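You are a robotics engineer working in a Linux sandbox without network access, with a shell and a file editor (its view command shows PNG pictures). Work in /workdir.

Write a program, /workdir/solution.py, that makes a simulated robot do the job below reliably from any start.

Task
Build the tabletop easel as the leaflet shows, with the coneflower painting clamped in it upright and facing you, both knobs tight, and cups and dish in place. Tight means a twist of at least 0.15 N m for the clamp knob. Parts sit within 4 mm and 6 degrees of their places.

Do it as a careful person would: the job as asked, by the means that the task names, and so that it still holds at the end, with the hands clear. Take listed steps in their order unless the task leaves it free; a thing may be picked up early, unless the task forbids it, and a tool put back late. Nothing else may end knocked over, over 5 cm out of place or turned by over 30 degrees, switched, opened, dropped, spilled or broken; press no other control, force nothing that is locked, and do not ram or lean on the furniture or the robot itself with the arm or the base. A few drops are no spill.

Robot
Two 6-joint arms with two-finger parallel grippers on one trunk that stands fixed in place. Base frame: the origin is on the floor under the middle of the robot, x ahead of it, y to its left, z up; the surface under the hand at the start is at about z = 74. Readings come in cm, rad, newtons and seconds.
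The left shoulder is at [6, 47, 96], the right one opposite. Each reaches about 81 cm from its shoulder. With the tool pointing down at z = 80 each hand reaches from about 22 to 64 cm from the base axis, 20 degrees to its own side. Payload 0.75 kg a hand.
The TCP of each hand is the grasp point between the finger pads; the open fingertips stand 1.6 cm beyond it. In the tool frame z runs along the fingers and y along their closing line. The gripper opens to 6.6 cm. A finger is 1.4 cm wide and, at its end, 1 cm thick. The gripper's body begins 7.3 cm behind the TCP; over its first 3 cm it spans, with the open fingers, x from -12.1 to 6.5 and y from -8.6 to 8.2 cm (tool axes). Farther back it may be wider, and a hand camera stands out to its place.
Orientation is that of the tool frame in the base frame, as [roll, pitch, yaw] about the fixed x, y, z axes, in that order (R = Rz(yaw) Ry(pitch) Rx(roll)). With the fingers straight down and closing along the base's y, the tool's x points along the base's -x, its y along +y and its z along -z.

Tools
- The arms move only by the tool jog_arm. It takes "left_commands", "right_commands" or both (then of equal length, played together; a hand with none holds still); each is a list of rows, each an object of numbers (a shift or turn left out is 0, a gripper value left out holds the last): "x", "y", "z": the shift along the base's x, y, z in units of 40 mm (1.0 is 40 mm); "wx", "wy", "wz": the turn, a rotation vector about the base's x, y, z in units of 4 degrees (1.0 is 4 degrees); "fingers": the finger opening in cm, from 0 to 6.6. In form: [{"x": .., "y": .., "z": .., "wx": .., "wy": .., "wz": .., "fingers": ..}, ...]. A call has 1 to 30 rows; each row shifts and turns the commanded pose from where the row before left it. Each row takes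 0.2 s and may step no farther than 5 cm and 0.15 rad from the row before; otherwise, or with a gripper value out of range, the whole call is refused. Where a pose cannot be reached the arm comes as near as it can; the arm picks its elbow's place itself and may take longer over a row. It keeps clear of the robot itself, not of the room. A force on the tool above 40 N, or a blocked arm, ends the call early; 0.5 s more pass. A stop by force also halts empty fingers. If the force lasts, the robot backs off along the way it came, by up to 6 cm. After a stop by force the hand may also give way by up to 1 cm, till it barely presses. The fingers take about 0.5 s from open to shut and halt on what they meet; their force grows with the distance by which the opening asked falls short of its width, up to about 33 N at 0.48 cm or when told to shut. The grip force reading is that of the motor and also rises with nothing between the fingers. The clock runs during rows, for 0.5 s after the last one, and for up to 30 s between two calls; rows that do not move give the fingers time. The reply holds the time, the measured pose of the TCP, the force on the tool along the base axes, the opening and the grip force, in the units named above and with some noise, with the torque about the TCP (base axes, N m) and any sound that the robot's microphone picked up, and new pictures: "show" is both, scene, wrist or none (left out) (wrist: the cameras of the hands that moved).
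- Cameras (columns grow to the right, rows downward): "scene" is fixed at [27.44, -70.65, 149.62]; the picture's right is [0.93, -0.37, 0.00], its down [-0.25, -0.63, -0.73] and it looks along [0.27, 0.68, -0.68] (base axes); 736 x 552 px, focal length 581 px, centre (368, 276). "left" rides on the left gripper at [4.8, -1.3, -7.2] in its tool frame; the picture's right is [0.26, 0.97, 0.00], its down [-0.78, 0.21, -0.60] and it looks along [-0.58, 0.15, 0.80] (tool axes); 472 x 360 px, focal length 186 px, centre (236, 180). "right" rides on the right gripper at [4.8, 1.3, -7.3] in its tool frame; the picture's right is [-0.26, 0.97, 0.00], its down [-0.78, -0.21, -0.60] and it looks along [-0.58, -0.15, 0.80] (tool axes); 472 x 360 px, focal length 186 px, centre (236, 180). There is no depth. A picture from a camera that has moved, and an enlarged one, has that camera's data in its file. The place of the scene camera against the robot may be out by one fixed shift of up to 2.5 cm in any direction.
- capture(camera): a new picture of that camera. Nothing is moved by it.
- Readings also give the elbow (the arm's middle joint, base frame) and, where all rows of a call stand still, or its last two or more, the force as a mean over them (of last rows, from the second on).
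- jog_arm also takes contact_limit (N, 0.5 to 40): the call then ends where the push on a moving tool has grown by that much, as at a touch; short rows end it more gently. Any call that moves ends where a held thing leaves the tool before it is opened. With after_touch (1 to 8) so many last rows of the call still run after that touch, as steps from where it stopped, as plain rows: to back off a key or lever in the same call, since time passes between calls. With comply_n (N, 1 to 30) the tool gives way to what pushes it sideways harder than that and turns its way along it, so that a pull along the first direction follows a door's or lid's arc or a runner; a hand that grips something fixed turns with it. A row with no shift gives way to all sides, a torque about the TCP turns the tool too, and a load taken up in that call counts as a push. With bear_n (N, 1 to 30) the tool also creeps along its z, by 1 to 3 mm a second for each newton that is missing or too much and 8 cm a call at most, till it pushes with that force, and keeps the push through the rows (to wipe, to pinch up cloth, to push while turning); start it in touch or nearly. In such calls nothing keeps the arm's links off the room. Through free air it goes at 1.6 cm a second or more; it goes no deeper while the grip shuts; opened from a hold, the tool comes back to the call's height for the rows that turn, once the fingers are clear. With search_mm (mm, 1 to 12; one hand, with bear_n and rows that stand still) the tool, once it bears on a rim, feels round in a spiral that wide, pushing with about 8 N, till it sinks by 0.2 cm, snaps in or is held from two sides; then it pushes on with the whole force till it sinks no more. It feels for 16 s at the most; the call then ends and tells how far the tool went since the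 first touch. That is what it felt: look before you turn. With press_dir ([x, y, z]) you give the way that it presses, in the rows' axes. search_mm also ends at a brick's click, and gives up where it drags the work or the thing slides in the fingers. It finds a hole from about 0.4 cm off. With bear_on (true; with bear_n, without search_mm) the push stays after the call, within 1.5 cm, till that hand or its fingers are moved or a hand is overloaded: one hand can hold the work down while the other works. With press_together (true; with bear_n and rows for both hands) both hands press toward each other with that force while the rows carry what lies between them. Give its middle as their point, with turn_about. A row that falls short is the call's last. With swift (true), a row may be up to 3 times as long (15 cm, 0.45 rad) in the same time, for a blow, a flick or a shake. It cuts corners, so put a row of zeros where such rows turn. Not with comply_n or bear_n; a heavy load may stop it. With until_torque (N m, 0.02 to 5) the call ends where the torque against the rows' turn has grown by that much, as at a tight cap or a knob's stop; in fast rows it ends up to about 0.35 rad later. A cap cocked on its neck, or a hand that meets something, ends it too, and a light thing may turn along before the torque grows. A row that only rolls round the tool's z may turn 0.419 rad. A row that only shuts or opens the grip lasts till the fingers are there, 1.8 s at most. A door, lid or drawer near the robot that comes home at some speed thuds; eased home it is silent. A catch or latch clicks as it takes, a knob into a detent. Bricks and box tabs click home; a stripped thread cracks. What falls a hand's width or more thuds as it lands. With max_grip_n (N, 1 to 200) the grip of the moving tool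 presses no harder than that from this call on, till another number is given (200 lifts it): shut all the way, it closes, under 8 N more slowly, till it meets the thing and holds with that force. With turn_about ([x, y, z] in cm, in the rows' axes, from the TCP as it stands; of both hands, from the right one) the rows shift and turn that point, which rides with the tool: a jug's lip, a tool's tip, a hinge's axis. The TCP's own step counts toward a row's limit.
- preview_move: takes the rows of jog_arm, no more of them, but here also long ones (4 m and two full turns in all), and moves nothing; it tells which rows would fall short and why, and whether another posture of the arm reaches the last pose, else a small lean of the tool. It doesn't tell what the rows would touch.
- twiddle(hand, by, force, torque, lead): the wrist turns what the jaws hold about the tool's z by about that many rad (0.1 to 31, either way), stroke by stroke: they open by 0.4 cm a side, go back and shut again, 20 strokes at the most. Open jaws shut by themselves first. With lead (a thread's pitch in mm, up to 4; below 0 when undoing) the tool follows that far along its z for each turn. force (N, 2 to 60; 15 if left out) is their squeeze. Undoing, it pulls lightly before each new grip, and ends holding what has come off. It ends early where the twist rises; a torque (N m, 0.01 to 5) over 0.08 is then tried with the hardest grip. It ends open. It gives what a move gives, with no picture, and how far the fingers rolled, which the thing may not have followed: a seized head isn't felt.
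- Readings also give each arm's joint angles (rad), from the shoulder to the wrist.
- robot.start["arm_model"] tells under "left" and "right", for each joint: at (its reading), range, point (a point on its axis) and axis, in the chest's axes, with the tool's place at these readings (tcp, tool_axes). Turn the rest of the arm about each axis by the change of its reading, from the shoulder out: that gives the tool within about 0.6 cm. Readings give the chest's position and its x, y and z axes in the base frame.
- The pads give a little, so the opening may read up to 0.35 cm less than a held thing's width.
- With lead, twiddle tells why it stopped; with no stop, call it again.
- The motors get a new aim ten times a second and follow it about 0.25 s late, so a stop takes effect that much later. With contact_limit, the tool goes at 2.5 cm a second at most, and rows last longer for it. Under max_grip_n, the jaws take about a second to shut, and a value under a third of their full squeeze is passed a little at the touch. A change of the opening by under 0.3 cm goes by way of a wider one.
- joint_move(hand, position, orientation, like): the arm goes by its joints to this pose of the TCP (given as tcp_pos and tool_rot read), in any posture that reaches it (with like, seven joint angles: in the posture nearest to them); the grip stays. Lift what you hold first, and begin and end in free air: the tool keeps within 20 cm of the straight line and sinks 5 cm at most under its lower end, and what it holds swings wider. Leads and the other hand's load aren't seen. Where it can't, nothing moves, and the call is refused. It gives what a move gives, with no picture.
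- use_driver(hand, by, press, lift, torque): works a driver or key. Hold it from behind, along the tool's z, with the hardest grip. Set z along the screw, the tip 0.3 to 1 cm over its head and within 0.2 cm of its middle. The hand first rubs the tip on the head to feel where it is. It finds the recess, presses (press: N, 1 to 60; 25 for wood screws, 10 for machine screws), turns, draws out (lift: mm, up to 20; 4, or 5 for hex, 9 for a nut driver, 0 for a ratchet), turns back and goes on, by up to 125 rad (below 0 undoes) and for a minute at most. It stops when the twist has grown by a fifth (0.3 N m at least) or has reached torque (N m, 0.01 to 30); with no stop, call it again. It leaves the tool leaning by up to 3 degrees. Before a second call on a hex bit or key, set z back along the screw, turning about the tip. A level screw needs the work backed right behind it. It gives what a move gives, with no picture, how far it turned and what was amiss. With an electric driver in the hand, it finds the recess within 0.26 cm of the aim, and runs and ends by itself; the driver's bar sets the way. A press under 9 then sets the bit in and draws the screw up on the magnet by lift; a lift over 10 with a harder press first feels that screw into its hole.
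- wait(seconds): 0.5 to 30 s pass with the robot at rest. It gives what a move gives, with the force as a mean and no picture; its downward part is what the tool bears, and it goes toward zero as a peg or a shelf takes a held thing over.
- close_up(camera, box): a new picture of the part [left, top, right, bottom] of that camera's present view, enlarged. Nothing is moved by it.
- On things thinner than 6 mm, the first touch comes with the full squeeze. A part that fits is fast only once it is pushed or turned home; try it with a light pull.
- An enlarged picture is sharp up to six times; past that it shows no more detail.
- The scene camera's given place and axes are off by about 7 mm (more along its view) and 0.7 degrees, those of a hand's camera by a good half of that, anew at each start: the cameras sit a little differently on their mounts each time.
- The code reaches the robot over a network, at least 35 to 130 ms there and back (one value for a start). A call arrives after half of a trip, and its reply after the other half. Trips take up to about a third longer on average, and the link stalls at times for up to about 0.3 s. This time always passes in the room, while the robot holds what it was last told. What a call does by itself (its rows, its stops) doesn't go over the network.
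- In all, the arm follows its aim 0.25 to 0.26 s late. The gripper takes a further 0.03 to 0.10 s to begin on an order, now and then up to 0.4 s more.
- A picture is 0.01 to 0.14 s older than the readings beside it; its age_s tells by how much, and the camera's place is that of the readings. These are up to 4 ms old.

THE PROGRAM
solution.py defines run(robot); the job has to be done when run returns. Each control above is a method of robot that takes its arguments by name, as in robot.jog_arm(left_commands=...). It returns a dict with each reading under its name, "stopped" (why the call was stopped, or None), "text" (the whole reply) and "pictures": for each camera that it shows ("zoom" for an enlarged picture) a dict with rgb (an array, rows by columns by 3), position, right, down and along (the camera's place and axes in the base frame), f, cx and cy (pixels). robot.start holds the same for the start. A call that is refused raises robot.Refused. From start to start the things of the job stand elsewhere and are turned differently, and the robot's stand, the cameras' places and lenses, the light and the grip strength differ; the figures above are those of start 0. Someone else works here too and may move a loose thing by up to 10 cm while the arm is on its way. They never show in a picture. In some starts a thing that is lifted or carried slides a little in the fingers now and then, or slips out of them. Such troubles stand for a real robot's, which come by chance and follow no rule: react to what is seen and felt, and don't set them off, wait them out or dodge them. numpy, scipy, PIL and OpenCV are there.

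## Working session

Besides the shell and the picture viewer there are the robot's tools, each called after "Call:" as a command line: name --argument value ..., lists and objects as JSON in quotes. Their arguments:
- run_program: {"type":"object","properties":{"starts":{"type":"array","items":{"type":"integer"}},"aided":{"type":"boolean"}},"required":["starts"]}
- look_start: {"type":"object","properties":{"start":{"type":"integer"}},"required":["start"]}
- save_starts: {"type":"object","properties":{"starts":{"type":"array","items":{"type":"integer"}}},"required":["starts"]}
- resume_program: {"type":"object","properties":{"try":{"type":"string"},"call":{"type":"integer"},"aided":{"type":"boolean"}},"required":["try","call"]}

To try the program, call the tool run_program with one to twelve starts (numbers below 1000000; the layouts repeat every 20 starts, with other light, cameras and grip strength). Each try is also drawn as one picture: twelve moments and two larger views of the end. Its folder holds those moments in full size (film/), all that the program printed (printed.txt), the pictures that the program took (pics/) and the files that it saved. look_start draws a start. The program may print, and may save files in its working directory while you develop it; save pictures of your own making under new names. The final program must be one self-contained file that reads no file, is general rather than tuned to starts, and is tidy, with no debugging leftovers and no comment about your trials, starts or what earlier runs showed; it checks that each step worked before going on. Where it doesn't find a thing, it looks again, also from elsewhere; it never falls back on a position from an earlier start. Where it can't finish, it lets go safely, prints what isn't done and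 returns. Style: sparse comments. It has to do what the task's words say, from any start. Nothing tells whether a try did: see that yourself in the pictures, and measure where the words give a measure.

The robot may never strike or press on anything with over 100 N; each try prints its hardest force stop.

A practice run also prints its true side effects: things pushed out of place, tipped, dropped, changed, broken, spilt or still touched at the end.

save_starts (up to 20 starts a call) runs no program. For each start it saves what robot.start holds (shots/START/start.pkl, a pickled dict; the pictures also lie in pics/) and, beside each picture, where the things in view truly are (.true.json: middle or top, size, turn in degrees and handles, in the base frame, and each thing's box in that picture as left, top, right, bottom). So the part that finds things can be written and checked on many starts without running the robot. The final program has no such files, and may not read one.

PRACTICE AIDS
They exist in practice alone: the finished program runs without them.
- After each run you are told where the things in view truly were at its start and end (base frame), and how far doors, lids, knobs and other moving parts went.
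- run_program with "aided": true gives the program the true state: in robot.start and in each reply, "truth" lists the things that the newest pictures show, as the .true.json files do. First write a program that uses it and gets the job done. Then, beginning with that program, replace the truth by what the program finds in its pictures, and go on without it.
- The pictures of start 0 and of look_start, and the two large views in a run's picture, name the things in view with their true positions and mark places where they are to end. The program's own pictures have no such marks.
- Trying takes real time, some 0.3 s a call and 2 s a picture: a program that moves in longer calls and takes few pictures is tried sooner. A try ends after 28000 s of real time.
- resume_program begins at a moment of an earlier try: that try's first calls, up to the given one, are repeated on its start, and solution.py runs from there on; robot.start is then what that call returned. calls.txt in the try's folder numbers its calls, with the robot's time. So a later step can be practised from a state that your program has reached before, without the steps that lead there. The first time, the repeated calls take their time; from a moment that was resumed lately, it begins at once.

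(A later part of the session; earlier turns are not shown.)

```bash
cd /workdir && cat src/b_parts.py && cat src/e_arm.py
```

```text
# ---------------------------------------------------------------- the kit and the gripper
# Each part has x towards the easel's back, y to its left and z up, as it sits in the finished easel.

TABLE_Z, BOARD_Z = 74.0, 75.1
PLATE, SPAN, LEAN = 1.75, 5.5, 12.0
SOCKET, SHAFT, STUD, PEG_HOLE = 4.15, 23.3, 25.4, 6.5
FRAME = shift(2.09, 0, PLATE) @ turn(Y, LEAN)
SIDES = (1, -1)


def socket_block(hx, hy, y):
    top = apply(FRAME, box((-hx, hx), (y - hy, y + hy), (SOCKET,)))
    return np.vstack([top, top - np.outer(top[:, 2] - PLATE, FRAME[:3, 2] / FRAME[2, 2])])


def bar(xs, zs, half=8.8):
    return box(xs, (-half, half), zs)


def slots():
    return [box((-0.77, 0.77), (s * SPAN - 1.07, s * SPAN + 1.07), (0, 1.6)) for s in SIDES]


RESTS = ([box((-9.5, -2.5), (y - 0.39, y + 0.39), (0, 1.4)) for y in (28.72, 36.72)]
         + [box((x - 0.39, x + 0.39), (13.4, 21.4), (0, 0.8)) for x in (-10, 5)]
         + [box((-3.9, -1.72), (y - 0.39, y + 0.39), (0, 1.2)) for y in (-16, -31)]
         + [box((11.7, 13.5), (s * 3.5 - 0.9, s * 3.5 + 0.9), (0, 2.2)) for s in SIDES])
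SHAPES = {
    'board': Shape([box((-16.5, 16.5), (-42, 42), (TABLE_Z - BOARD_Z, 0))], step=0.4, blur=0.2),
    'rests': Shape(RESTS, [lathe([(0.33, 0.5), (0.33, 2.2)], 12.6, s * 3.5) for s in SIDES], blur=0.05),
    'leaflet': Shape([box((0, 0.3), (-21, 21), (0, 29.7))], step=0.5, blur=0.2),
    'base': Shape([box((-9.65, 9.65), (-10.5, 10.5), (0, PLATE))] + [socket_block(1.49, 1.785, s * SPAN) for s in SIDES],
                  [socket_block(0.727, 1.025, s * SPAN) for s in SIDES]
                  + [lathe([(2.19, PLATE - 0.7), (2.19, PLATE)], -6.365, s * 7.21) for s in SIDES]
                  + [bar((-8.65, -4.08), (PLATE - 0.7, PLATE), 3.39)]),
    'upright': Shape([bar((-0.69, 0.69), (0, SHAFT), 0.99), lathe([(0.285, SHAFT), (0.285, STUD)], sides=12)],
                     [apply(shift(z=PEG_HOLE) @ turn(Y, 90), lathe([(0.33, -0.7), (0.33, 0.7)], sides=16))], step=0.1),
    'peg': Shape([lathe([(0.62, 0), (0.7, 0.08), (0.7, 1.42), (0.62, 1.5)]),
                  lathe([(0.17, -2), (0.285, -1.82), (0.285, 0)], sides=16)], step=0.06),
    'ledge': Shape([bar((-3.6, 1.5), (0, 1.6)), bar((-3.6, -3.15), (1.6, 2.28)), bar((-1.9, -1.45), (1.6, 2.28))], slots()),
    'painting': Shape([bar((-0.2, 0.2), (0, 11), 8)]),
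    'clamp': Shape([bar((-1.9, 1.5), (0, 1.6)), bar((-1.9, -1.45), (-0.7, 0))], slots()),
    'rail': Shape([bar((-1.2, 1.2), (0, 1.2), 7.5)], [lathe([(0.39, 0), (0.39, 1.2)], 0, s * SPAN, 16) for s in SIDES]),
    'knob': Shape([lathe([(1.25, 0.42), (1.34, 0.52), (1.34, 1.5), (1.25, 1.6)]), lathe([(0.75, 0), (0.75, 0.42)])],
                  [lathe([(0.32, 0), (0.32, 1.6)], sides=16)], step=0.1, blur=0.04),
    'cup': Shape([lathe([(1.9, 0), (2.1, 0.2), (2.1, 3.6)])], [lathe([(1.95, 0.3), (1.95, 3.6)])], blur=0.05),
    'dish': Shape([np.vstack([prism(octagon(2.2, 3.3, 0.3), (0.15, 1.72)), prism(octagon(2.05, 3.15, 0.25), (0,))])],
                  [box((-1.9, 1.9), (-3, 3), (0.3, 1.72))], blur=0.08),
}


def tip_shape(side):
    """The edges of a finger that the hand's own camera sees."""
    wedge = np.vstack([box((-0.21, 0.815), (0.02, 0.08), (1.56,)), box((-2.51, 2.07), (0.636, 3.13), (-5,))])
    window = np.vstack([box((0.173,), (0.188, 0.932), (-0.265,)), box((-1.5, 1.136), (0.633, 3.133), (-5,))])

    def telling(P):
        inner = side * P[:, 1] < 0.04 + 0.094 * (1.56 - P[:, 2])
        near = P[:, 0] > 0.77 + 0.191 * (1.56 - P[:, 2])
        return (P[:, 2] > np.where(P[:, 0] < 0.17, -4.6, np.where(inner, -3.2, -2))) & (inner | near)

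    return Shape([wedge * (1, side, 1)], [window * (1, side, 1)], step=0.08, keep=telling)


def finger_section(back):
    return box((-0.25 - 0.36 * back, 0.85 + 0.2 * back + 0.9 * (back > 6)),
               (0.08 * min(back, 6.5), min(0.1 + 0.47 * back, 3.2)), (1.6 - back,))


def gripper_shape(side):
    return Shape([box((-2.3, 2.3), (-8.6, 8.6), (-10, -7.3)), box((-3.1, 3.1), (-3.9, 3.9), (-17, -7.8)),
                  box((-12.1, -3), (-2.3, 2.3), (-14, -7.6)), box((3, 6.5), (-2.7 * side, 0.1 * side), (-10, -7.4)),
                  box((-2.7, 2.7), (-2.7, 2.7), (-23, -17))], step=None)


PAD = np.array((0.3, 0, 1.0))
CUTS = (0, 0.7, 1.5, 2.6, 4, 5.6, 7.2)
TIPS = {s: tip_shape(s) for s in SIDES}
FINGERS = {s: Shape([np.vstack([finger_section(a), finger_section(b)]) * (1, s, 1) for a, b in zip(CUTS, CUTS[1:])], step=None)
           for s in SIDES}
FINGER_BALLS = np.array([(*corner, 0) for back in CUTS for corner in finger_section(back)]
                        + [(*finger_section(b).mean(0), 0.2 * b) for b in (1.1, 2, 3.2, 4.7, 6.4)])
WRIST_BALLS = np.array([(0, 0, -20, 4.6)])
FOREARM_BALLS = np.array([(x, 0, 0, 4.8) for x in range(2, 30, 5)])
UPPER_ARM = Shape([box((-3, 7), (-4, 4), (0, 33))], step=None)
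FOREARM = Shape([box((-3, 17), (-4.3, 4.3), (-3, 3)), box((17, 32), (-3.4, 3.4), (-2.8, 2.8))], step=None)
MOUNTS = {1: nudge(np.array((4.8, -1.3, -7.33, -0.5445, -0.4177, 1.2643))),
          -1: nudge(np.array((4.8, 1.3, -7.33, -0.4497, -0.5806, 1.759)))}
TRUNK = Shape([box((-30, 18), (-62, 62), (0, 84.5)), box((-30, -4), (-32, 32), (84, 160))], step=None)
ROOM = Shape([box((-20.7, 46), (-70, 70), (-9, TABLE_Z - BOARD_Z)), box((-60, 46), (72, 90), (-9, 90)),
              box((26, 46), (-70, 70), (44, 90))], step=None)


# ---------------------------------------------------------------- the arms

AXES = (Z, Y, Y, X, Y, X)
LINKS = (EYE, EYE, shift(5.955, 0, 30) @ turn(Y, -90), shift(30), EYE, EYE)
FLANGE = shift(19.97) @ turn(Y, 90)
PLAY = np.array([1.5, 12.5, 6.5, 2.5, 3.5, 2.0]) * 1e-3
GIVE = np.array([0, 2.6, 2.0, 9.0, 8.0, 0]) * 1e-3
WANDER = np.array([0.9, 0.9, 1.0, 1.5, 1.5, 1.2]) * 1e-3
PACE = np.array([3.0, 3.0, 2.5, 1.0, 1.2, 0.8])
OPEN = 6.6


def spin(axis, angles):
    i, j = (np.argmax(axis) + 1) % 3, (np.argmax(axis) + 2) % 3
    T = np.tile(EYE, np.shape(angles) + (1, 1))
    T[..., i, i] = T[..., j, j] = np.cos(angles)
    T[..., j, i], T[..., i, j] = np.sin(angles), -np.sin(angles)
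    return T


def joint_frames(q):
    """The frames of the six joints and of the tool, from the shoulder."""
    frames = [EYE]
    for j in range(6):
        frames.append(frames[-1] @ LINKS[j] @ spin(AXES[j], q[..., j]))
    return frames[1:] + [frames[-1] @ FLANGE]


def joint_angles(T):
    """Both wrist postures that put the tool at T, from the shoulder; NaN where it is out of reach."""
    wrist, upper = T[..., :3, 3] - 19.97 * T[..., :3, 2], np.hypot(5.955, 30)
    cosine = (np.sum(wrist ** 2, -1) - upper ** 2 - 900) / (60 * upper)
    bend = np.arccos(np.where(np.abs(cosine) < 1, cosine, np.nan))
    yaw, kink = np.arctan2(wrist[..., 1], wrist[..., 0]), np.arctan2(5.955, 30)
    lift = (np.arctan2(norm(wrist[..., :2], axis=-1), wrist[..., 2]) - kink
            - np.arctan2(30 * np.sin(bend), upper + 30 * cosine))
    M = (spin(Z, yaw) @ spin(Y, lift + bend + kink - np.pi / 2)).swapaxes(-1, -2) @ T @ spin(Y, -np.pi / 2)
    pitch = np.arccos(np.clip(M[..., 0, 0], -1, 1))
    return np.stack([np.stack([yaw, lift, bend + kink, np.arctan2(s * M[..., 1, 0], -s * M[..., 2, 0]), s * pitch,
                               np.arctan2(s * M[..., 0, 1], s * M[..., 0, 2])], -1) for s in (1, -1)], -2)


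def leeway(q):
    """How far the joints are from their limits."""
    bracket = np.maximum(-np.cos(q[..., 5]) * np.sign(q[..., 4]), 0)
    return np.nan_to_num(np.min([2.2 - np.abs(q[..., 0]), 1.2 - np.abs(q[..., 1]), q[..., 2] - 0.36, 2.75 - q[..., 2],
                                 3.0 - np.abs(q[..., 3]), 3.0 - np.abs(q[..., 5]), q[..., 4] + 1.8,
                                 2.1 - 0.45 * bracket - np.abs(q[..., 4])], 0), nan=-1)


def sag(q):
    """By how much each joint comes to rest short of its aim under the arm's weight."""
    frames = joint_frames(q)
    weights = ((1, apply(frames[1], (2, 0, 20)), 0.078), (2, apply(frames[2], (13, 0, 0)), 0.074),
               (5, apply(frames[6], (-1, 0, -11)), 0.088))
    moments = [sum(w * np.cross(p - frames[j][..., :3, 3], Z) for link, p, w in weights if link >= j) for j in range(6)]
    return GIVE * np.stack([np.sum(moments[j] * (frames[j][..., :3, :3] @ AXES[j]), -1) for j in range(6)], -1)


def joint_twists(frames):
    back = inv(frames[6])
    return np.array([adjoint(back @ f)[:, 3:] @ axis for f, axis in zip(frames, AXES)]).T


def as_rows(aims):
    T = joint_frames(np.array(aims))[6]
    steps = [np.r_[(b - a)[:3, 3] / 4, rotvec(b @ inv(a)) / DEG / 4] for a, b in zip(T, T[1:])]
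    return [dict(zip(('x', 'y', 'z', 'wx', 'wy', 'wz'), map(float, step))) for step in steps]


class Hand(Body):
    """The tool's frame: the joints' readings with a fixed and a wandering error for each."""

    def __init__(self, name, shape, shoulder):
        super().__init__(name, shape, parent=shoulder)
        self.q, self.trim = np.zeros(6), np.zeros(12)

    @property
    def error(self):
        return self.trim[:6] + self.trim[6:]

    def basis(self):
        return self.twists

    def move(self, step):
        self.trim = self.trim + step
        self.frames = joint_frames(self.q + self.error)
        self.local, self.twists = self.frames[6], np.tile(joint_twists(self.frames), 2)


class Arm:
    def __init__(self, robot, belief, side, trunk):
        self.robot, self.belief, self.side, self.name = robot, belief, side, 'left' if side > 0 else 'right'
        self.signs = np.array([-side, 1, 1, -side, 1, -side])
        self.root = shift(6, 47 * side, 96)
        self.shoulder = Body('shoulder', local=self.root, parent=trunk)
        self.hand = Hand(self.name + ' hand', gripper_shape(side), self.shoulder)
        self.camera = Body(self.name + ' camera', local=MOUNTS[side], parent=self.hand)
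        self.tips = [Body('finger', TIPS[s], parent=self.hand) for s in SIDES]
        self.fingers = [Body('finger', FINGERS[s], parent=self.hand) for s in SIDES]
        self.links = [Body('link', shape, parent=self.shoulder) for shape in (UPPER_ARM, FOREARM)]
        self.body_balls = np.vstack([self.hand.shape.balls() + (0, 0, 0, 0.5), WRIST_BALLS])
        belief.forget(self.shoulder, spread(0.3, 0.3))
        belief.forget(self.hand, np.diag(np.r_[np.array([0.7, 0.7, 0.7, 2.5, 2.5, 2.5]) * DEG, WANDER] ** 2))
        belief.forget(self.camera, spread(0.3, 0.45))
        self.read(robot.start)
        self.held, self.home, self.aim, self.pressing = None, None, self.q + sag(self.q), False

    @property
    def q(self):
        return self.hand.q

    @property
    def T(self):
        return self.hand.T

    @property
    def bodies(self):
        return [self.hand] + self.fingers + self.links

    def bodies_at(self, q, gap=OPEN):
        frames = [self.shoulder.T @ f for f in joint_frames(q + self.hand.error)]
        poses = [frames[6]] + [frames[6] @ shift(y=s * gap / 2) for s in SIDES] + frames[1:3]
        return [Body(body.name, body.shape, T) for body, T in zip(self.bodies, poses)]

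    def read(self, reply):
        q = np.delete(reply[self.name + '_joint angles'], 2) * self.signs
        tool = pose(reply[self.name + '_tcp_pos'], Rotation.from_euler('xyz', reply[self.name + '_tool_rot']).as_matrix())
        frames, weight = joint_frames(q), np.array([0.07, 0.07, 0.07, 1, 1, 1])
        J = joint_twists(frames) * weight[:, None]
        q = q + np.linalg.solve(J.T @ J + np.eye(6), J.T @ (weight * offset(inv(self.root @ frames[6]) @ tool)))
        self.gap, self.force = reply[self.name + '_finger_gap'], np.array(reply[self.name + '_force'])
        kept = np.r_[np.ones(6), np.full(6, np.exp(-norm(q - self.q) / 0.15))]
        slot, P = self.belief.slots[self.hand], self.belief.P
        P[slot] *= kept[:, None]
        P[:, slot] *= kept
        P[slot, slot] += np.diag((1 - kept ** 2) * np.r_[WANDER, WANDER] ** 2)
        self.hand.q = q
        self.hand.move((kept - 1) * self.hand.trim)
        for s, tip, finger in zip(SIDES, self.tips, self.fingers):
            tip.local = finger.local = shift(y=s * self.gap / 2)
        self.links[0].local, self.links[1].local = self.hand.frames[1:3]

    def fk(self, q):
        return self.shoulder.T @ joint_frames(q + self.hand.error)[6]

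    def ik(self, T):
        return joint_angles(inv(self.shoulder.T) @ T) - self.hand.error

    def hand_balls(self, gap):
        """Balls round the hand, in the tool's frame."""
        gap = np.asarray(gap, float)[..., None, None]
        fingers = [FINGER_BALLS * (1, s, 1, 1) + gap * (0, s / 2, 0, 0) for s in SIDES]
        return np.concatenate(fingers + [self.body_balls + 0 * gap], -2)

    def room(self, q, gap, bodies, load=None):
        """How near the arm comes to the bodies at each q; load is a held part's balls in the tool's frame."""
        frames = [self.shoulder.T @ f for f in joint_frames(q + self.hand.error)]
        groups = [(frames[6], self.hand_balls(gap)), (frames[2], FOREARM_BALLS)] + ([] if load is None else [(frames[6], load)])
        centres = np.concatenate([apply(T, balls[..., :3]) for T, balls in groups], -2)
        radii = np.concatenate([np.broadcast_to(balls[..., 3], T.shape[:-2] + balls.shape[-2:-1]) for T, balls in groups], -1)
        return clearance(centres, radii, bodies)

    def load(self):
        if self.held:
            balls = self.held.shape.balls()
            return np.c_[apply(self.held.local, balls[:, :3]), balls[:, 3]]

    def reach(self, tracks, gap, bodies, least=0.0):
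        """For tracks of hand poses (N, W, 4, 4): the cost of each, infinite where it won't do, and its joint angles."""
        q = self.ik(tracks)
        spare = np.minimum(leeway(q), np.abs(q[..., 4]) - 0.12).min(1)
        jump = np.abs(np.diff(q, axis=1, prepend=q[:, :1])).max((1, 3))
        cost = np.where((spare > 0.03) & (jump < 1.0), 0.12 / np.maximum(spare, 0.03) + jump
                        + 0.1 * np.abs(q[:, 0, :, 3]) ** 2 + 0.03 * np.abs(q[:, 0, :, 5]) ** 2, np.inf)
        q, cost = q[np.arange(len(q)), :, cost.argmin(1)], cost.min(1)
        gap, room = np.broadcast_to(gap, cost.shape), np.full(len(cost), 3.0)
        for w in range(q.shape[1]):
            ok = np.isfinite(cost) & (room > least)
            room[ok] = np.minimum(room[ok], self.room(q[ok, w], gap[ok], bodies))
        return np.where(room > least, cost + 0.25 / (np.maximum(room - least, 0) + 0.15), np.inf), q

    def route(self, goal, bodies):
        """A path to the joint angles goal that keeps clear of the bodies, by a lazily checked road map."""
        load, ends = self.load(), np.array([self.q, goal])
        near = np.minimum(self.room(ends, self.gap, bodies, load) - 0.1, 1.5)
        up = self.held.local[:3, 2] if self.held and self.held.name in ('cup', 'dish') else None
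        level = 0 if up is None else min((self.fk(ends)[:, 2, :3] @ up).min() - 0.05, 0.8)

        def free(q):
            away = norm((q[:, None] - ends) * PACE, axis=-1)
            ok = (leeway(q) > min(0, leeway(ends).min() - 0.01)) & (True if up is None else self.fk(q)[:, 2, :3] @ up > level)
            ok[ok] = self.room(q[ok], self.gap, bodies, load) > np.minimum((near + 1.5 * away).min(1), 1.5)[ok]
            return ok

        def passable(a, b):
            q = np.linspace(a, b, int(norm((b - a) * PACE) / 0.08) + 2)
            return free(q[::5]).all() and free(q).all()

        if passable(*ends):
            return [goal]
        for noise in (0.25, 0.5, 0.9):
            T = self.fk(ends)[:, None]
            lifted = self.ik(np.concatenate([shift(z=np.array([4, 9, 16])) @ T, T @ shift(z=np.array([-4, -9, -14]))], 1))
            mixed = ends[0] + np.clip(RANDOM.uniform(-0.2, 1.2, (500, 1)), 0, 1) * (ends[1] - ends[0])
            mixed += RANDOM.normal(size=(500, 6)) * noise * (0.6, 0.7, 0.7, 1, 1, 1) - (0, 0.8 * noise, 0, 0, 0, 0)
            nodes = np.vstack([lifted.reshape(-1, 6), mixed[:160 if up is None else 500]])
            nodes = np.vstack([ends, nodes[free(nodes)][:140]])
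            lengths = norm((nodes[:, None] - nodes) * PACE, axis=-1)
            lengths, checked = lengths + 0.25 * lengths ** 1.5 + 0.6, set()
            lengths[0, 1] = lengths[1, 0] = 0
            for _ in range(150):
                before, path = dijkstra(lengths, indices=0, return_predecessors=True)[1], [1]
                while path[0] > 0:
                    path.insert(0, before[path[0]])
                if path[0] < 0:
                    break
                for a, b in zip(path, path[1:]):
                    if (a, b) not in checked and not passable(nodes[a], nodes[b]):
                        lengths[a, b] = lengths[b, a] = 0
                        break
                    checked.add((a, b))
                else:
                    return list(nodes[path[1:]])
        raise Mishap('no clear way for the %s arm' % self.name)

    def line(self, poses, start=None):
        """Joint angles along straight lines of the hand through these poses."""
        path = [self.q if start is None else start]
        for T in np.reshape(poses, (-1, 4, 4)):
            here = self.fk(path[-1])
            count = int(max(apart(here, T)[0], apart(here, T)[1] / 4)) + 1
            for q in self.ik(blend(here, T, np.arange(1, count + 1) / count)):
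                q = q[np.argmin(np.nan_to_num(norm(q - path[-1], axis=1), nan=9))]
                if leeway(q) < -0.05 or np.abs(q - path[-1]).max() > 0.6:
                    raise Mishap('the %s arm cannot follow a line' % self.name)
                path.append(q)
        return path[1:]

    def aims(self, path, step):
        """Aims for the joints, row by row, that lead them along the path by their sag and friction."""
        knots = np.array([self.q] + list(path))
        fine = np.vstack([np.linspace(a, b, int(np.abs(b - a).max() / 0.02) + 1, endpoint=False)
                          for a, b in zip(knots, knots[1:])] + [knots[-1]])
        T = joint_frames(fine)[6]
        cm, degrees = apart(T[1:], T[:-1])
        run = np.r_[0, np.cumsum(np.max([cm, degrees / 2.2, np.abs(np.diff(fine, axis=0)).max(1) * 20], 0) + 1e-6)]
        ramp = np.minimum(np.arange(1, 600) * 0.34, 1) * step
        count = next(n for n in range(1, 600) if np.minimum(ramp[:n], ramp[n - 1::-1]).sum() >= run[-1])
        marks = np.r_[0, 0, np.cumsum(np.minimum(ramp[:count], ramp[count - 1::-1]))]
        q = np.stack([np.interp(marks * run[-1] / marks[-1], run, column) for column in fine.T], 1)
        lead = self.aim - sag(self.q) - self.q
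        if not self.pressing:
            excess = lead - np.clip(lead, -PLAY, PLAY)
            lead = lead - excess + np.clip(0.35 * excess, -0.002, 0.002)
        leads = [lead]
        for moving in np.diff(q[1:], axis=0)[np.r_[0, 0:count]]:
            leads.append(np.where(np.abs(moving) > 1e-5, np.sign(moving) * PLAY, np.clip(leads[-1], -PLAY, PLAY)))
        return q + sag(q) + leads

    def send(self, rows, **options):
        reply = self.robot.jog_arm(**{self.name + '_commands': rows}, **options)
        for arm in self.pair:
            arm.read(reply)
        if reply['stopped']:
            self.aim, self.pressing = self.q, False
            raise Mishap(reply['stopped'])

    def drive(self, aims, fingers=None, pressing=False):
        """Plays the aims, of which the first is the present one. While pressing, the arm's lag is taken as real."""
        rows, self.aim, self.pressing = as_rows(aims) + [{}], aims[-1], pressing
        if fingers is not None:
            rows[0]['fingers'] = float(np.clip(fingers, 0, OPEN))
        for part in np.array_split(rows, (len(rows) + 29) // 30):
            self.send(list(part))

    def follow(self, path, step=3.2, **options):
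        self.drive(self.aims(path, step), **options)

    def settle(self, T, within=0.08, point=np.zeros(3), free=np.zeros(3), tries=6):
        """Brings a point of the tool to its place for the pose T, any error along the direction free counting less."""
        for _ in range(tries):
            error = apply(self.T, point) - apply(T, point)
            if norm(error - 0.7 * free * (free @ error)) < within and apart(self.T, T)[1] < 8 * within:
                break
            q = self.line(T)[-1]
            aims = self.aims([np.where(np.abs(q - self.q) * PACE > 0.0012, q, self.q)], 1.5)
            # The controller passes over small changes of aim; a brief roll makes it take up the last one.
            self.drive(np.vstack([aims[:-1], aims[-1] - np.copysign((0, 0, 0, 0, 0, 0.02), aims[-1] - self.q), aims[-1]]))

    def slide(self, poses, step=1.5, **options):
        self.follow(self.line(poses), step, **options)

    def grip(self, gap, force=None):
        self.send([{'fingers': float(np.clip(gap, 0, OPEN))}], **({'max_grip_n': force} if force else {}))
```

```bash
cd /workdir && cat src/f_bench.py && cat devtail.py && cat exp1.py && cat off.py && cat build.sh
```

```text
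# ---------------------------------------------------------------- the bench and looking at it

class Part(Body):
    def __init__(self, name):
        super().__init__(name, SHAPES[name])
        self.found = self.known = self.placed = False

    @property
    def held(self):
        return isinstance(self.parent, Hand)

    @property
    def corners(self):
        return apply(self.T, self.shape.corners)


class Bench:
    def __init__(self, robot):
        self.robot, self.belief = robot, Belief()
        self.trunk = Body('trunk', TRUNK)
        self.arms = [Arm(robot, self.belief, side, self.trunk) for side in SIDES]
        for arm, other in zip(self.arms, self.arms[::-1]):
            arm.pair, arm.other = self.arms, other
        self.camera = Body('scene camera', local=stated_pose(robot.start['pictures']['scene']), parent=self.trunk)
        self.belief.forget(self.trunk, spread((2.5, 2.5, 0.5), (0.2, 0.2, 1.2)))
        self.belief.forget(self.camera, spread(1.5, 0.8))
        self.board = Body('board', SHAPES['board'], shift(47, 0, BOARD_Z))
        self.rests = Body('rests', SHAPES['rests'], parent=self.board)
        self.leaflet = Body('leaflet', SHAPES['leaflet'], shift(23, 35, TABLE_Z - BOARD_Z) @ turn(Y, 27), self.board)
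        self.fixed = [self.board, self.rests, self.leaflet, Body('room', ROOM, parent=self.board), self.trunk]
        self.kit = [Part(name) for name in KIT]
        self.base = self.kit[0]
        for body in [self.leaflet] + self.kit:
            self.belief.forget(body, spread(0, 0))

    @property
    def parts(self):
        return [p for p in self.kit if p.found]

    def blockers(self):
        return self.fixed[:3] + self.parts

    def obstacles(self, arm, without=()):
        return self.fixed + arm.other.bodies + [p for p in self.parts if p is not arm.held and p not in without]

    def travel(self, arm, q, fingers=None):
        for _ in range(4):
            arm.follow(arm.route(q, self.obstacles(arm)), fingers=fingers)
            if np.abs(arm.q - q).max() < 0.08:
                return
        raise Mishap('the %s arm did not get to its place' % arm.name)

    def park(self, arm):
        """Draws the arm back to where it is least in the scene camera's way."""
        if arm.home is None:
            homes = np.array([(yaw * arm.side, *fold) for yaw in (0, 0.3, -0.5, 0.7, -1.0, 1.2, 1.6)
                              for fold in ((-1.0, 2.15, 0, 1.3, 0), (-1.1, 2.5, 0, 0.5, 0), (-0.6, 0.9, 0, 0.6, 0))])
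            points = apply(self.board.T, box(np.arange(-20, 25, 4), np.arange(-46, 50, 4), (1, 20)))
            covered = [hidden(self.camera.T[:3, 3], points, arm.bodies_at(q)).mean() for q in homes]
            cost = covered + 0.0003 * np.arange(len(homes)) + (arm.room(homes, OPEN, self.fixed) < 2.9)
            arm.home = homes[np.argmin(cost)]
        if norm(arm.q - arm.home) > 0.2:
            self.travel(arm, arm.home)

    def screens(self, arm=None):
        return arm.fingers + arm.other.bodies if arm else self.arms[0].bodies + self.arms[1].bodies + [self.trunk]

    def pixels(self, arm, points):
        """Where the points lie in the whole picture of a hand's camera or the scene's, as shares of its size."""
        whole, camera = self.robot.start['pictures'][arm.name if arm else 'scene'], arm.camera if arm else self.camera
        local = apply(inv(camera.T), points)
        return whole['f'] * local[:, :2] / np.maximum(local[:, 2:], 0.1) / whole['rgb'].shape[1::-1] + 0.5

    def shows(self, arm, points, without=()):
        """The share of the points that a hand's camera or the scene's can see."""
        eye = (arm.camera if arm else self.camera).T[:3, 3]
        covered = hidden(eye, points, self.screens(arm) + [b for b in self.blockers() if b not in without])
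        return np.mean(~covered & np.all(np.abs(self.pixels(arm, points) - 0.5) < 0.48, 1))

    def snap(self, arm=None, points=None, most=5.5):
        """A view from a hand's camera or else the scene's, enlarged round the points if there are any."""
        if points is None:
            return self.crop(arm)
        uv = np.clip(self.pixels(arm, points), 0, 1)
        return self.crop(arm, (uv.min(0) + uv.max(0)) / 2, max(np.ptp(uv, axis=0).max() * 1.15, 1 / most))

    def crop(self, arm, middle=None, share=1.0):
        name = arm.name if arm else 'scene'
        if share < 0.85:
            corner, size = np.clip(middle - share / 2, 0, 1 - share), self.robot.start['pictures'][name]['rgb'].shape[1::-1]
            reply = self.robot.close_up(camera=name, box=[int(v) for v in np.r_[corner * size, (corner + share) * size]])
        else:
            reply = self.robot.capture(camera=name)
        return View(reply['pictures']['zoom' if share < 0.85 else name], arm.camera if arm else self.camera, self.screens(arm))

    def tiles(self):
        """Enlarged scene views that cover the table."""
        uv = self.pixels(None, apply(self.board.T, box(np.arange(-20, 29, 4), np.arange(-48, 53, 4), (-1, 3))))
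        uv, views = uv[np.all((uv > 0) & (uv < 1), 1)], []
        middles = box(*[np.linspace(0.2, 0.8, 13)] * 2, (0,))[:, :2]
        while len(uv):
            inside = np.abs(uv - middles[:, None]).max(2) < 0.2001
            best = np.argmax(inside.sum(1) * inside[:, np.argmax(norm(uv - uv.mean(0), axis=1))])
            views.append(self.crop(None, middles[best], 0.43))
            uv = uv[~inside[best]]
        return views

    def fit(self, views, bodies, least=0.45):
        return fit(self.belief, views, bodies, self.blockers(), least)[0] >= least

    def borne_out(self, views, part):
        """How well the views bear out the part's pose; None if they hardly show it."""
        match = matches(views, part, self.blockers())
        return match.mean() if len(match) > 20 else None

    def orient(self, view, without=()):
        """Places a view's camera by all that lies still in it."""
        return self.fit([view], [self.board, self.rests] + [p for p in self.parts if p not in without and not p.held], 0.35)

    def unsettle(self, part, cm):
        """Allows for the part having stirred by about that much."""
        half, middle = np.ptp(part.shape.corners, axis=0) / 2, part.T @ pose(part.shape.centre)
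        if part.held:
            self.belief.loosen(part, spread((cm, 0.1 * cm, cm), (3 * cm, 12 * cm, 2 * cm)), part.parent.T @ pose(PAD))
        elif part is self.base:
            self.belief.loosen(part, spread((cm, cm, 0.003), (0.01, 0.01, 6 * cm)), middle)
        else:
            self.belief.loosen(part, spread(0.7 * cm, cm / np.sqrt(half @ half - half ** 2) / DEG), middle)

    def vantage(self, arm, points, distance, way=-Z, leeway_degrees=35):
        """Joint angles from which a hand's camera sees the points from about that distance along that way."""
        points = np.reshape(points, (-1, 3))
        sights = unit(unit(way) + RANDOM.normal(size=(700, 3)) * leeway_degrees * DEG / 2)
        ranges = distance * RANDOM.uniform(0.85, 1.25, 700)
        R = rot(sights * RANDOM.uniform(-np.pi, np.pi, (700, 1))) @ swing(unit((0, -0.3, 1)), sights)
        cameras = pose(points.mean(0) - sights * ranges[:, None], R)
        bodies = self.obstacles(arm)
        cost, q = arm.reach((cameras @ inv(arm.camera.local))[:, None], OPEN, bodies, 2.0)
        cost += 0.25 * norm((q[:, 0] - arm.q) * PACE, axis=1) + (between(sights, way) / leeway_degrees) ** 2
        best = [i for i in np.argsort(np.nan_to_num(cost, nan=np.inf))[:25] if np.isfinite(cost[i])]
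        if not best:
            raise Mishap('the %s hand has no place to look from' % arm.name)
        return q[min(best, key=lambda i: cost[i] + 4 * hidden(cameras[i, :3, 3], points, bodies).mean()), 0]

    def find_board(self):
        view = self.snap()
        outlines = [Outline(view, body, [self.board], 8) for body in (self.board, self.rests)]
        shifts = box(np.arange(-14, 14.1, 0.7), np.arange(-20, 20.1, 0.7), (0,))
        score = sum(weight * view.edge_score(view.project(apply(o.body.T, o.body.shape.P[o.index]) + shifts[:, None]),
                                             o.normal, 2).mean(1) for o, weight in zip(outlines, (1, 0.3)))
        self.board.local = pose(shifts[np.argmax(score)]) @ self.board.local
        if not self.orient(view):
            raise Mishap('the board was not found')
        self.belief.loosen(self.leaflet, spread((3, 4, 0.05), (0.1, 0.7, 4)), pose(self.leaflet.T[:3, 3]))
        found = any(self.fit([view], [self.leaflet], 0.55) for _ in range(4))
        self.leaflet.local = shift(-1.5 if found else -4) @ self.leaflet.local
        self.belief.forget(self.leaflet, spread(0, 0))

    def adopt(self, part, poses, views):
        """Fits the part from each of these poses, then turned over, and keeps what the views bear out best."""
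        before, results = self.belief.save(), []

        def weigh(T, favour):
            part.local, part.parent, part.found = T, None, True
            self.belief.forget(part, spread(0.03, 0.1))
            self.unsettle(part, 0.25)
            self.fit(views, [part], 0.3)
            match = matches(views, part, self.blockers())
            log('   ',part.name,'%.2f'%favour,len(match),'%.2f %.0f'%(np.sum(match)/(len(match)+1e-9),np.sum(match-.45)),part.T[2,:3].round(2),part.centre.round(1)) #DEV
            if len(match) > 12:
                results.append((favour * np.sum(match - 0.45), match.mean(), part.T, favour, self.belief.save()))
            self.belief.restore(before)

        for T, favour in poses:
            weigh(T, favour)
        _, share, T, favour, _ = max(results, key=first, default=[0] * 5)
        for flip in FLIPS.get(part.name, ()) if share > 0.45 else ():
            weigh(T @ flip, favour * (0.8 if (T @ flip)[2, :3] @ UPS[part.name][0] < -0.5 else 1))
        _, share, _, _, best = max(results, key=first, default=[0] * 5)
        if share > 0.58:
            self.belief.restore(best)
        return share > 0.58

    def seek(self, parts, views, near=None):
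        """Looks for these parts in the views."""
        ground = [self.board, self.rests] + [self.base] * (self.base.placed and self.base.found)
        search = Search(views, self.board, self.leaflet, ground, [p for p in self.parts if p not in ground])
        for part in parts:
            for _ in range(2):
                poses, scores = search.candidates(part.name, near, 14)
                if self.adopt(part, [(T, s) for T, s in zip(poses, scores) if s > max(0.65 * scores[0], 0.12)], views):
                    search.known.append(part)
                    part.known, sight = False, unit(part.centre - views[0].camera.T[:3, 3])
                    if part is not self.base:
                        self.belief.loosen(part, spread((0, 0, 0.35), 0), pose(part.centre, swing(Z, sight)))
                    break

    def survey(self):
        """Checks that the loose parts lie where they were thought to, and finds those that don't."""
        for arm in self.arms:
            self.park(arm)
        views = self.tiles()
        for view in views:
            self.orient(view)
        for part in self.parts:
            if not part.held and part.parent is None:
                self.unsettle(part, 0.1)
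                self.fit(views, [part], 0.55)
                part.found = (self.borne_out(views, part) or 1) > 0.55
        self.seek([p for p in self.kit if not p.found], views)

    def scan(self, arm, places):
        """Looks at these places on the board with a hand's camera, for the parts that are still missing too."""
        for x, y in places:
            self.travel(arm, self.vantage(arm, apply(self.board.T, (x, y * arm.side, 0)), 34), OPEN)
            view = self.snap(arm)
            if self.orient(view) and len(self.parts) < len(self.kit):
                self.seek([p for p in self.kit if not p.found], [view])

    def gauge_camera(self, arm):
        """Finds how the hand's camera sits, from the fingers at two openings."""
        for gap in (2.0, OPEN):
            arm.grip(gap)
            arm.send([{}])
            view = self.snap(arm)
            view.screens = arm.tips
            fit(self.belief, [view], arm.tips, [])

    def get_bearings(self):
        for arm in self.arms:
            self.park(arm)
        self.find_board()
        for arm in self.arms:
            arm.home = None
        self.survey()
        for arm in self.arms:
            self.gauge_camera(arm)
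            self.scan(arm, ((-8, 8), (14, 10), (12, 32), (-8, 30)))
            self.park(arm)


# ======== dev tail
import pickle as _pk, time as _time, glob as _glob, os as _os
_LOG=sys.stdout if globals().get('OFFLINE') else open('log.txt','w',buffering=1); _CALLS=[0,0.0]; _BENCH=[None]; _PIC={}
np.set_printoptions(precision=2,suppress=True,linewidth=200)
def log(*a): print('%d %.0f|'%tuple(_CALLS),*a,file=_LOG)
def _state(b):
    allb=list(b.belief.slots)+[b.board]
    def ref(x): return None if x is None else allb.index(x)
    return dict(P=b.belief.P.copy(),
        bodies=[dict(name=x.name,local=x.local,parent=ref(x.parent),q=getattr(x,'q',None),trim=getattr(x,'trim',None),extra={k:v for k,v in vars(x).items() if isinstance(v,(int,float,str,bool,np.floating,np.bool_,np.integer)) and k!='name'}) for x in allb],
        arms=[dict(aim=a.aim,home=a.home,gap=a.gap,held=ref(a.held),extra={k:v for k,v in vars(a).items() if k in('width','pressing','closing')}) for a in b.arms],call=_CALLS[0],
        extra={k:v for k,v in vars(b).items() if k in('done','stage')})
def _load(b,s):
    allb=list(b.belief.slots)+[b.board]
    for x,d in zip(allb,s['bodies']):
        x.local=d['local']; x.parent=None if d['parent'] is None else allb[d['parent']]; vars(x).update(d['extra'])
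        if d['q'] is not None: x.q=d['q']; x.trim=d['trim']; x.move(np.zeros(12))
    if s['P'] is not None: b.belief.P=s['P'].copy()
    vars(b).update(s.get('extra',{}))
    for a,d in zip(b.arms,s['arms']):
        a.aim=d['aim']; a.home=d['home']; a.held=None if d['held'] is None else allb[d['held']]; vars(a).update(d['extra'])
        T=a.root@joint_frames(a.q)[6]; a.read({a.name+'_tcp_pos':T[:3,3],a.name+'_tool_rot':Rotation.from_matrix(T[:3,:3]).as_euler('xyz'),a.name+'_joint angles':np.insert(a.q*a.signs,2,0),a.name+'_finger_gap':d['gap'],a.name+'_force':[0,0,0]})
    return allb
TN={'easel base':'base','easel upright':'upright','easel ledge':'ledge','stop peg':'peg','water cup':'cup','coneflower painting':'painting','top clamp':'clamp','head rail':'rail','porcelain dish':'dish','clamp knob':'knob'}
def versus(b,truth):
    tb=[t for t in truth if t['name']=='easel board']
    if not tb: return
    W=b.board.T@inv(shift(*tb[0]['centre'][:2],BOARD_Z)@turn(Z,tb[0]['yaw']+90))
    for p in b.kit:
        c=[(norm(apply(W,t['centre'])-p.centre),t) for t in truth if TN.get(t['name'])==p.name]
        if not p.found: log('VS',p.name,'MISSING')
        elif c: e,t=min(c,key=first); log('VS %-8s'%p.name,'err',p.centre-apply(W,t['centre']),'up',p.T[2,:3],'tilt',t['tilt'],'yaw %.0f %.0f'%(heading(p.T),t['yaw']+90),'BAD' if e>.35 else '')
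def checkpoint(tag):
    _pk.dump(_state(_BENCH[0]),open('ck_%s.pkl'%tag,'wb')); log('CHECKPOINT',tag,'cpu %.0f'%_time.process_time())
class _Robot:
    def __init__(s,r): s.r=r; s.start=r.start; s.Refused=r.Refused; s.truth=r.start.get('truth'); s.n=0; _os.makedirs('d',exist_ok=True)
    def __getattr__(s,name):
        def call(**k):
            o=getattr(s.r,name)(**k); _CALLS[0]+=1; _CALLS[1]=o.get('time_s',_CALLS[1]); s.last=o
            if o.get('truth'): s.truth=o['truth']
            if o.get('stopped'): log('STOP',o['stopped'][:200])
            t=o.get('text','')
            for w in ('sound','thud','click','crack'):
                if w in t: log('SOUND',[l for l in t.split('\n') if w in l][0][:150]); break
            for cam,p in (o.get('pictures') or {}).items():
                n=_CALLS[0]; p['call']=n; cv2.imwrite('d/%d.png'%n,np.asarray(p['rgb'])[...,::-1],[cv2.IMWRITE_PNG_COMPRESSION,1])
                st=_state(_BENCH[0]); st['P']=st['P']
                _pk.dump(dict(meta={a:b for a,b in p.items() if a!='rgb'},cam=k.get('camera',cam),state=st,truth=o.get('truth')),open('d/%d.pkl'%n,'wb'))
            return o
        return call
_vi=View.__init__
def _vinit(s,p,*a,**k): _vi(s,p,*a,**k); s.call=p.get('call',0)
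View.__init__=_vinit
_fit=fit
def fit(belief,views,bodies,blockers,least=0.45):
    T0=[b.T for b in bodies]; t=_time.process_time(); r=_fit(belief,views,bodies,blockers,least); b=bodies[-1]
    log('  fit',[v.call for v in views],'+'.join(x.name for x in bodies) if len(bodies)<4 else 'many','%.2f n%d'%r,'moved %.2f %.1f'%apart(T0[-1],b.T),'' if r[0]>=least else 'REJECT','%.2fs'%(_time.process_time()-t))
    if _BENCH[0] is not None and views and not globals().get('OFFLINE'):
        st=_state(_BENCH[0]); st['P']=None
        for v in views: _pk.dump(st,open('d/%d.after'%v.call,'wb'))
    return r
_bi=Bench.__init__
def _binit(s,r): _BENCH[0]=s; _bi(s,r)
Bench.__init__=_binit
def run(robot):
    robot=_Robot(robot); b=Bench(robot)
    b.get_bearings()
    versus(b,robot.start['truth'])
    checkpoint('seen')
exec(open("dev.py").read()); exec(open("fake.py").read().split("\n",1)[1])
OFFLINE=True
exec(open('/workdir/devtail.py').read())
def loadview(run,n,b=None,after=True):
    d=pickle.load(open(f'{run}/d/{n}.pkl','rb'))
    if b is None: b=Bench(Fake(int(run.split('start')[-1])%20))
    st=d['state']
    if after and os.path.exists(f'{run}/d/{n}.after'):
        a=pickle.load(open(f'{run}/d/{n}.after','rb'))
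        a['P']=st['P']; st=a
    _load(b,st)
    p=dict(d['meta'],rgb=cv2.imread(f'{run}/d/{n}.png')[...,::-1].copy())
    arm={'left':b.arms[0],'right':b.arms[1]}.get(d['cam'])
    v=View(p,arm.camera if arm else b.camera,arm.fingers+arm.other.bodies if arm else b.arms[0].bodies+b.arms[1].bodies+[b.trunk])
    v.cam=d['cam']; v.truth=d['truth']
    return b,v
def calls(run): return sorted(int(f.split('/')[-1][:-4]) for f in glob.glob(run+'/d/*.pkl'))
TN={'easel base':'base','easel upright':'upright','easel ledge':'ledge','stop peg':'peg','water cup':'cup','coneflower painting':'painting','top clamp':'clamp','head rail':'rail','porcelain dish':'dish','clamp knob':'knob','tabletop easel leaflet':'leaflet'}
#!/bin/bash
# build.sh            -> final solution ; build.sh main.py [extra line] -> dev build
cd /workdir
if [ -z "$1" ]; then cat src/[a-x]_*.py | grep -v "#DEV" > solution.py; else
{ echo 'import os as _o; _o.environ["OMP_NUM_THREADS"]=_o.environ["OPENBLAS_NUM_THREADS"]="1"'; cat src/[a-x]_*.py devtail.py; echo "$2"; cat $1; } > solution.py; fi
python -m py_compile solution.py
```

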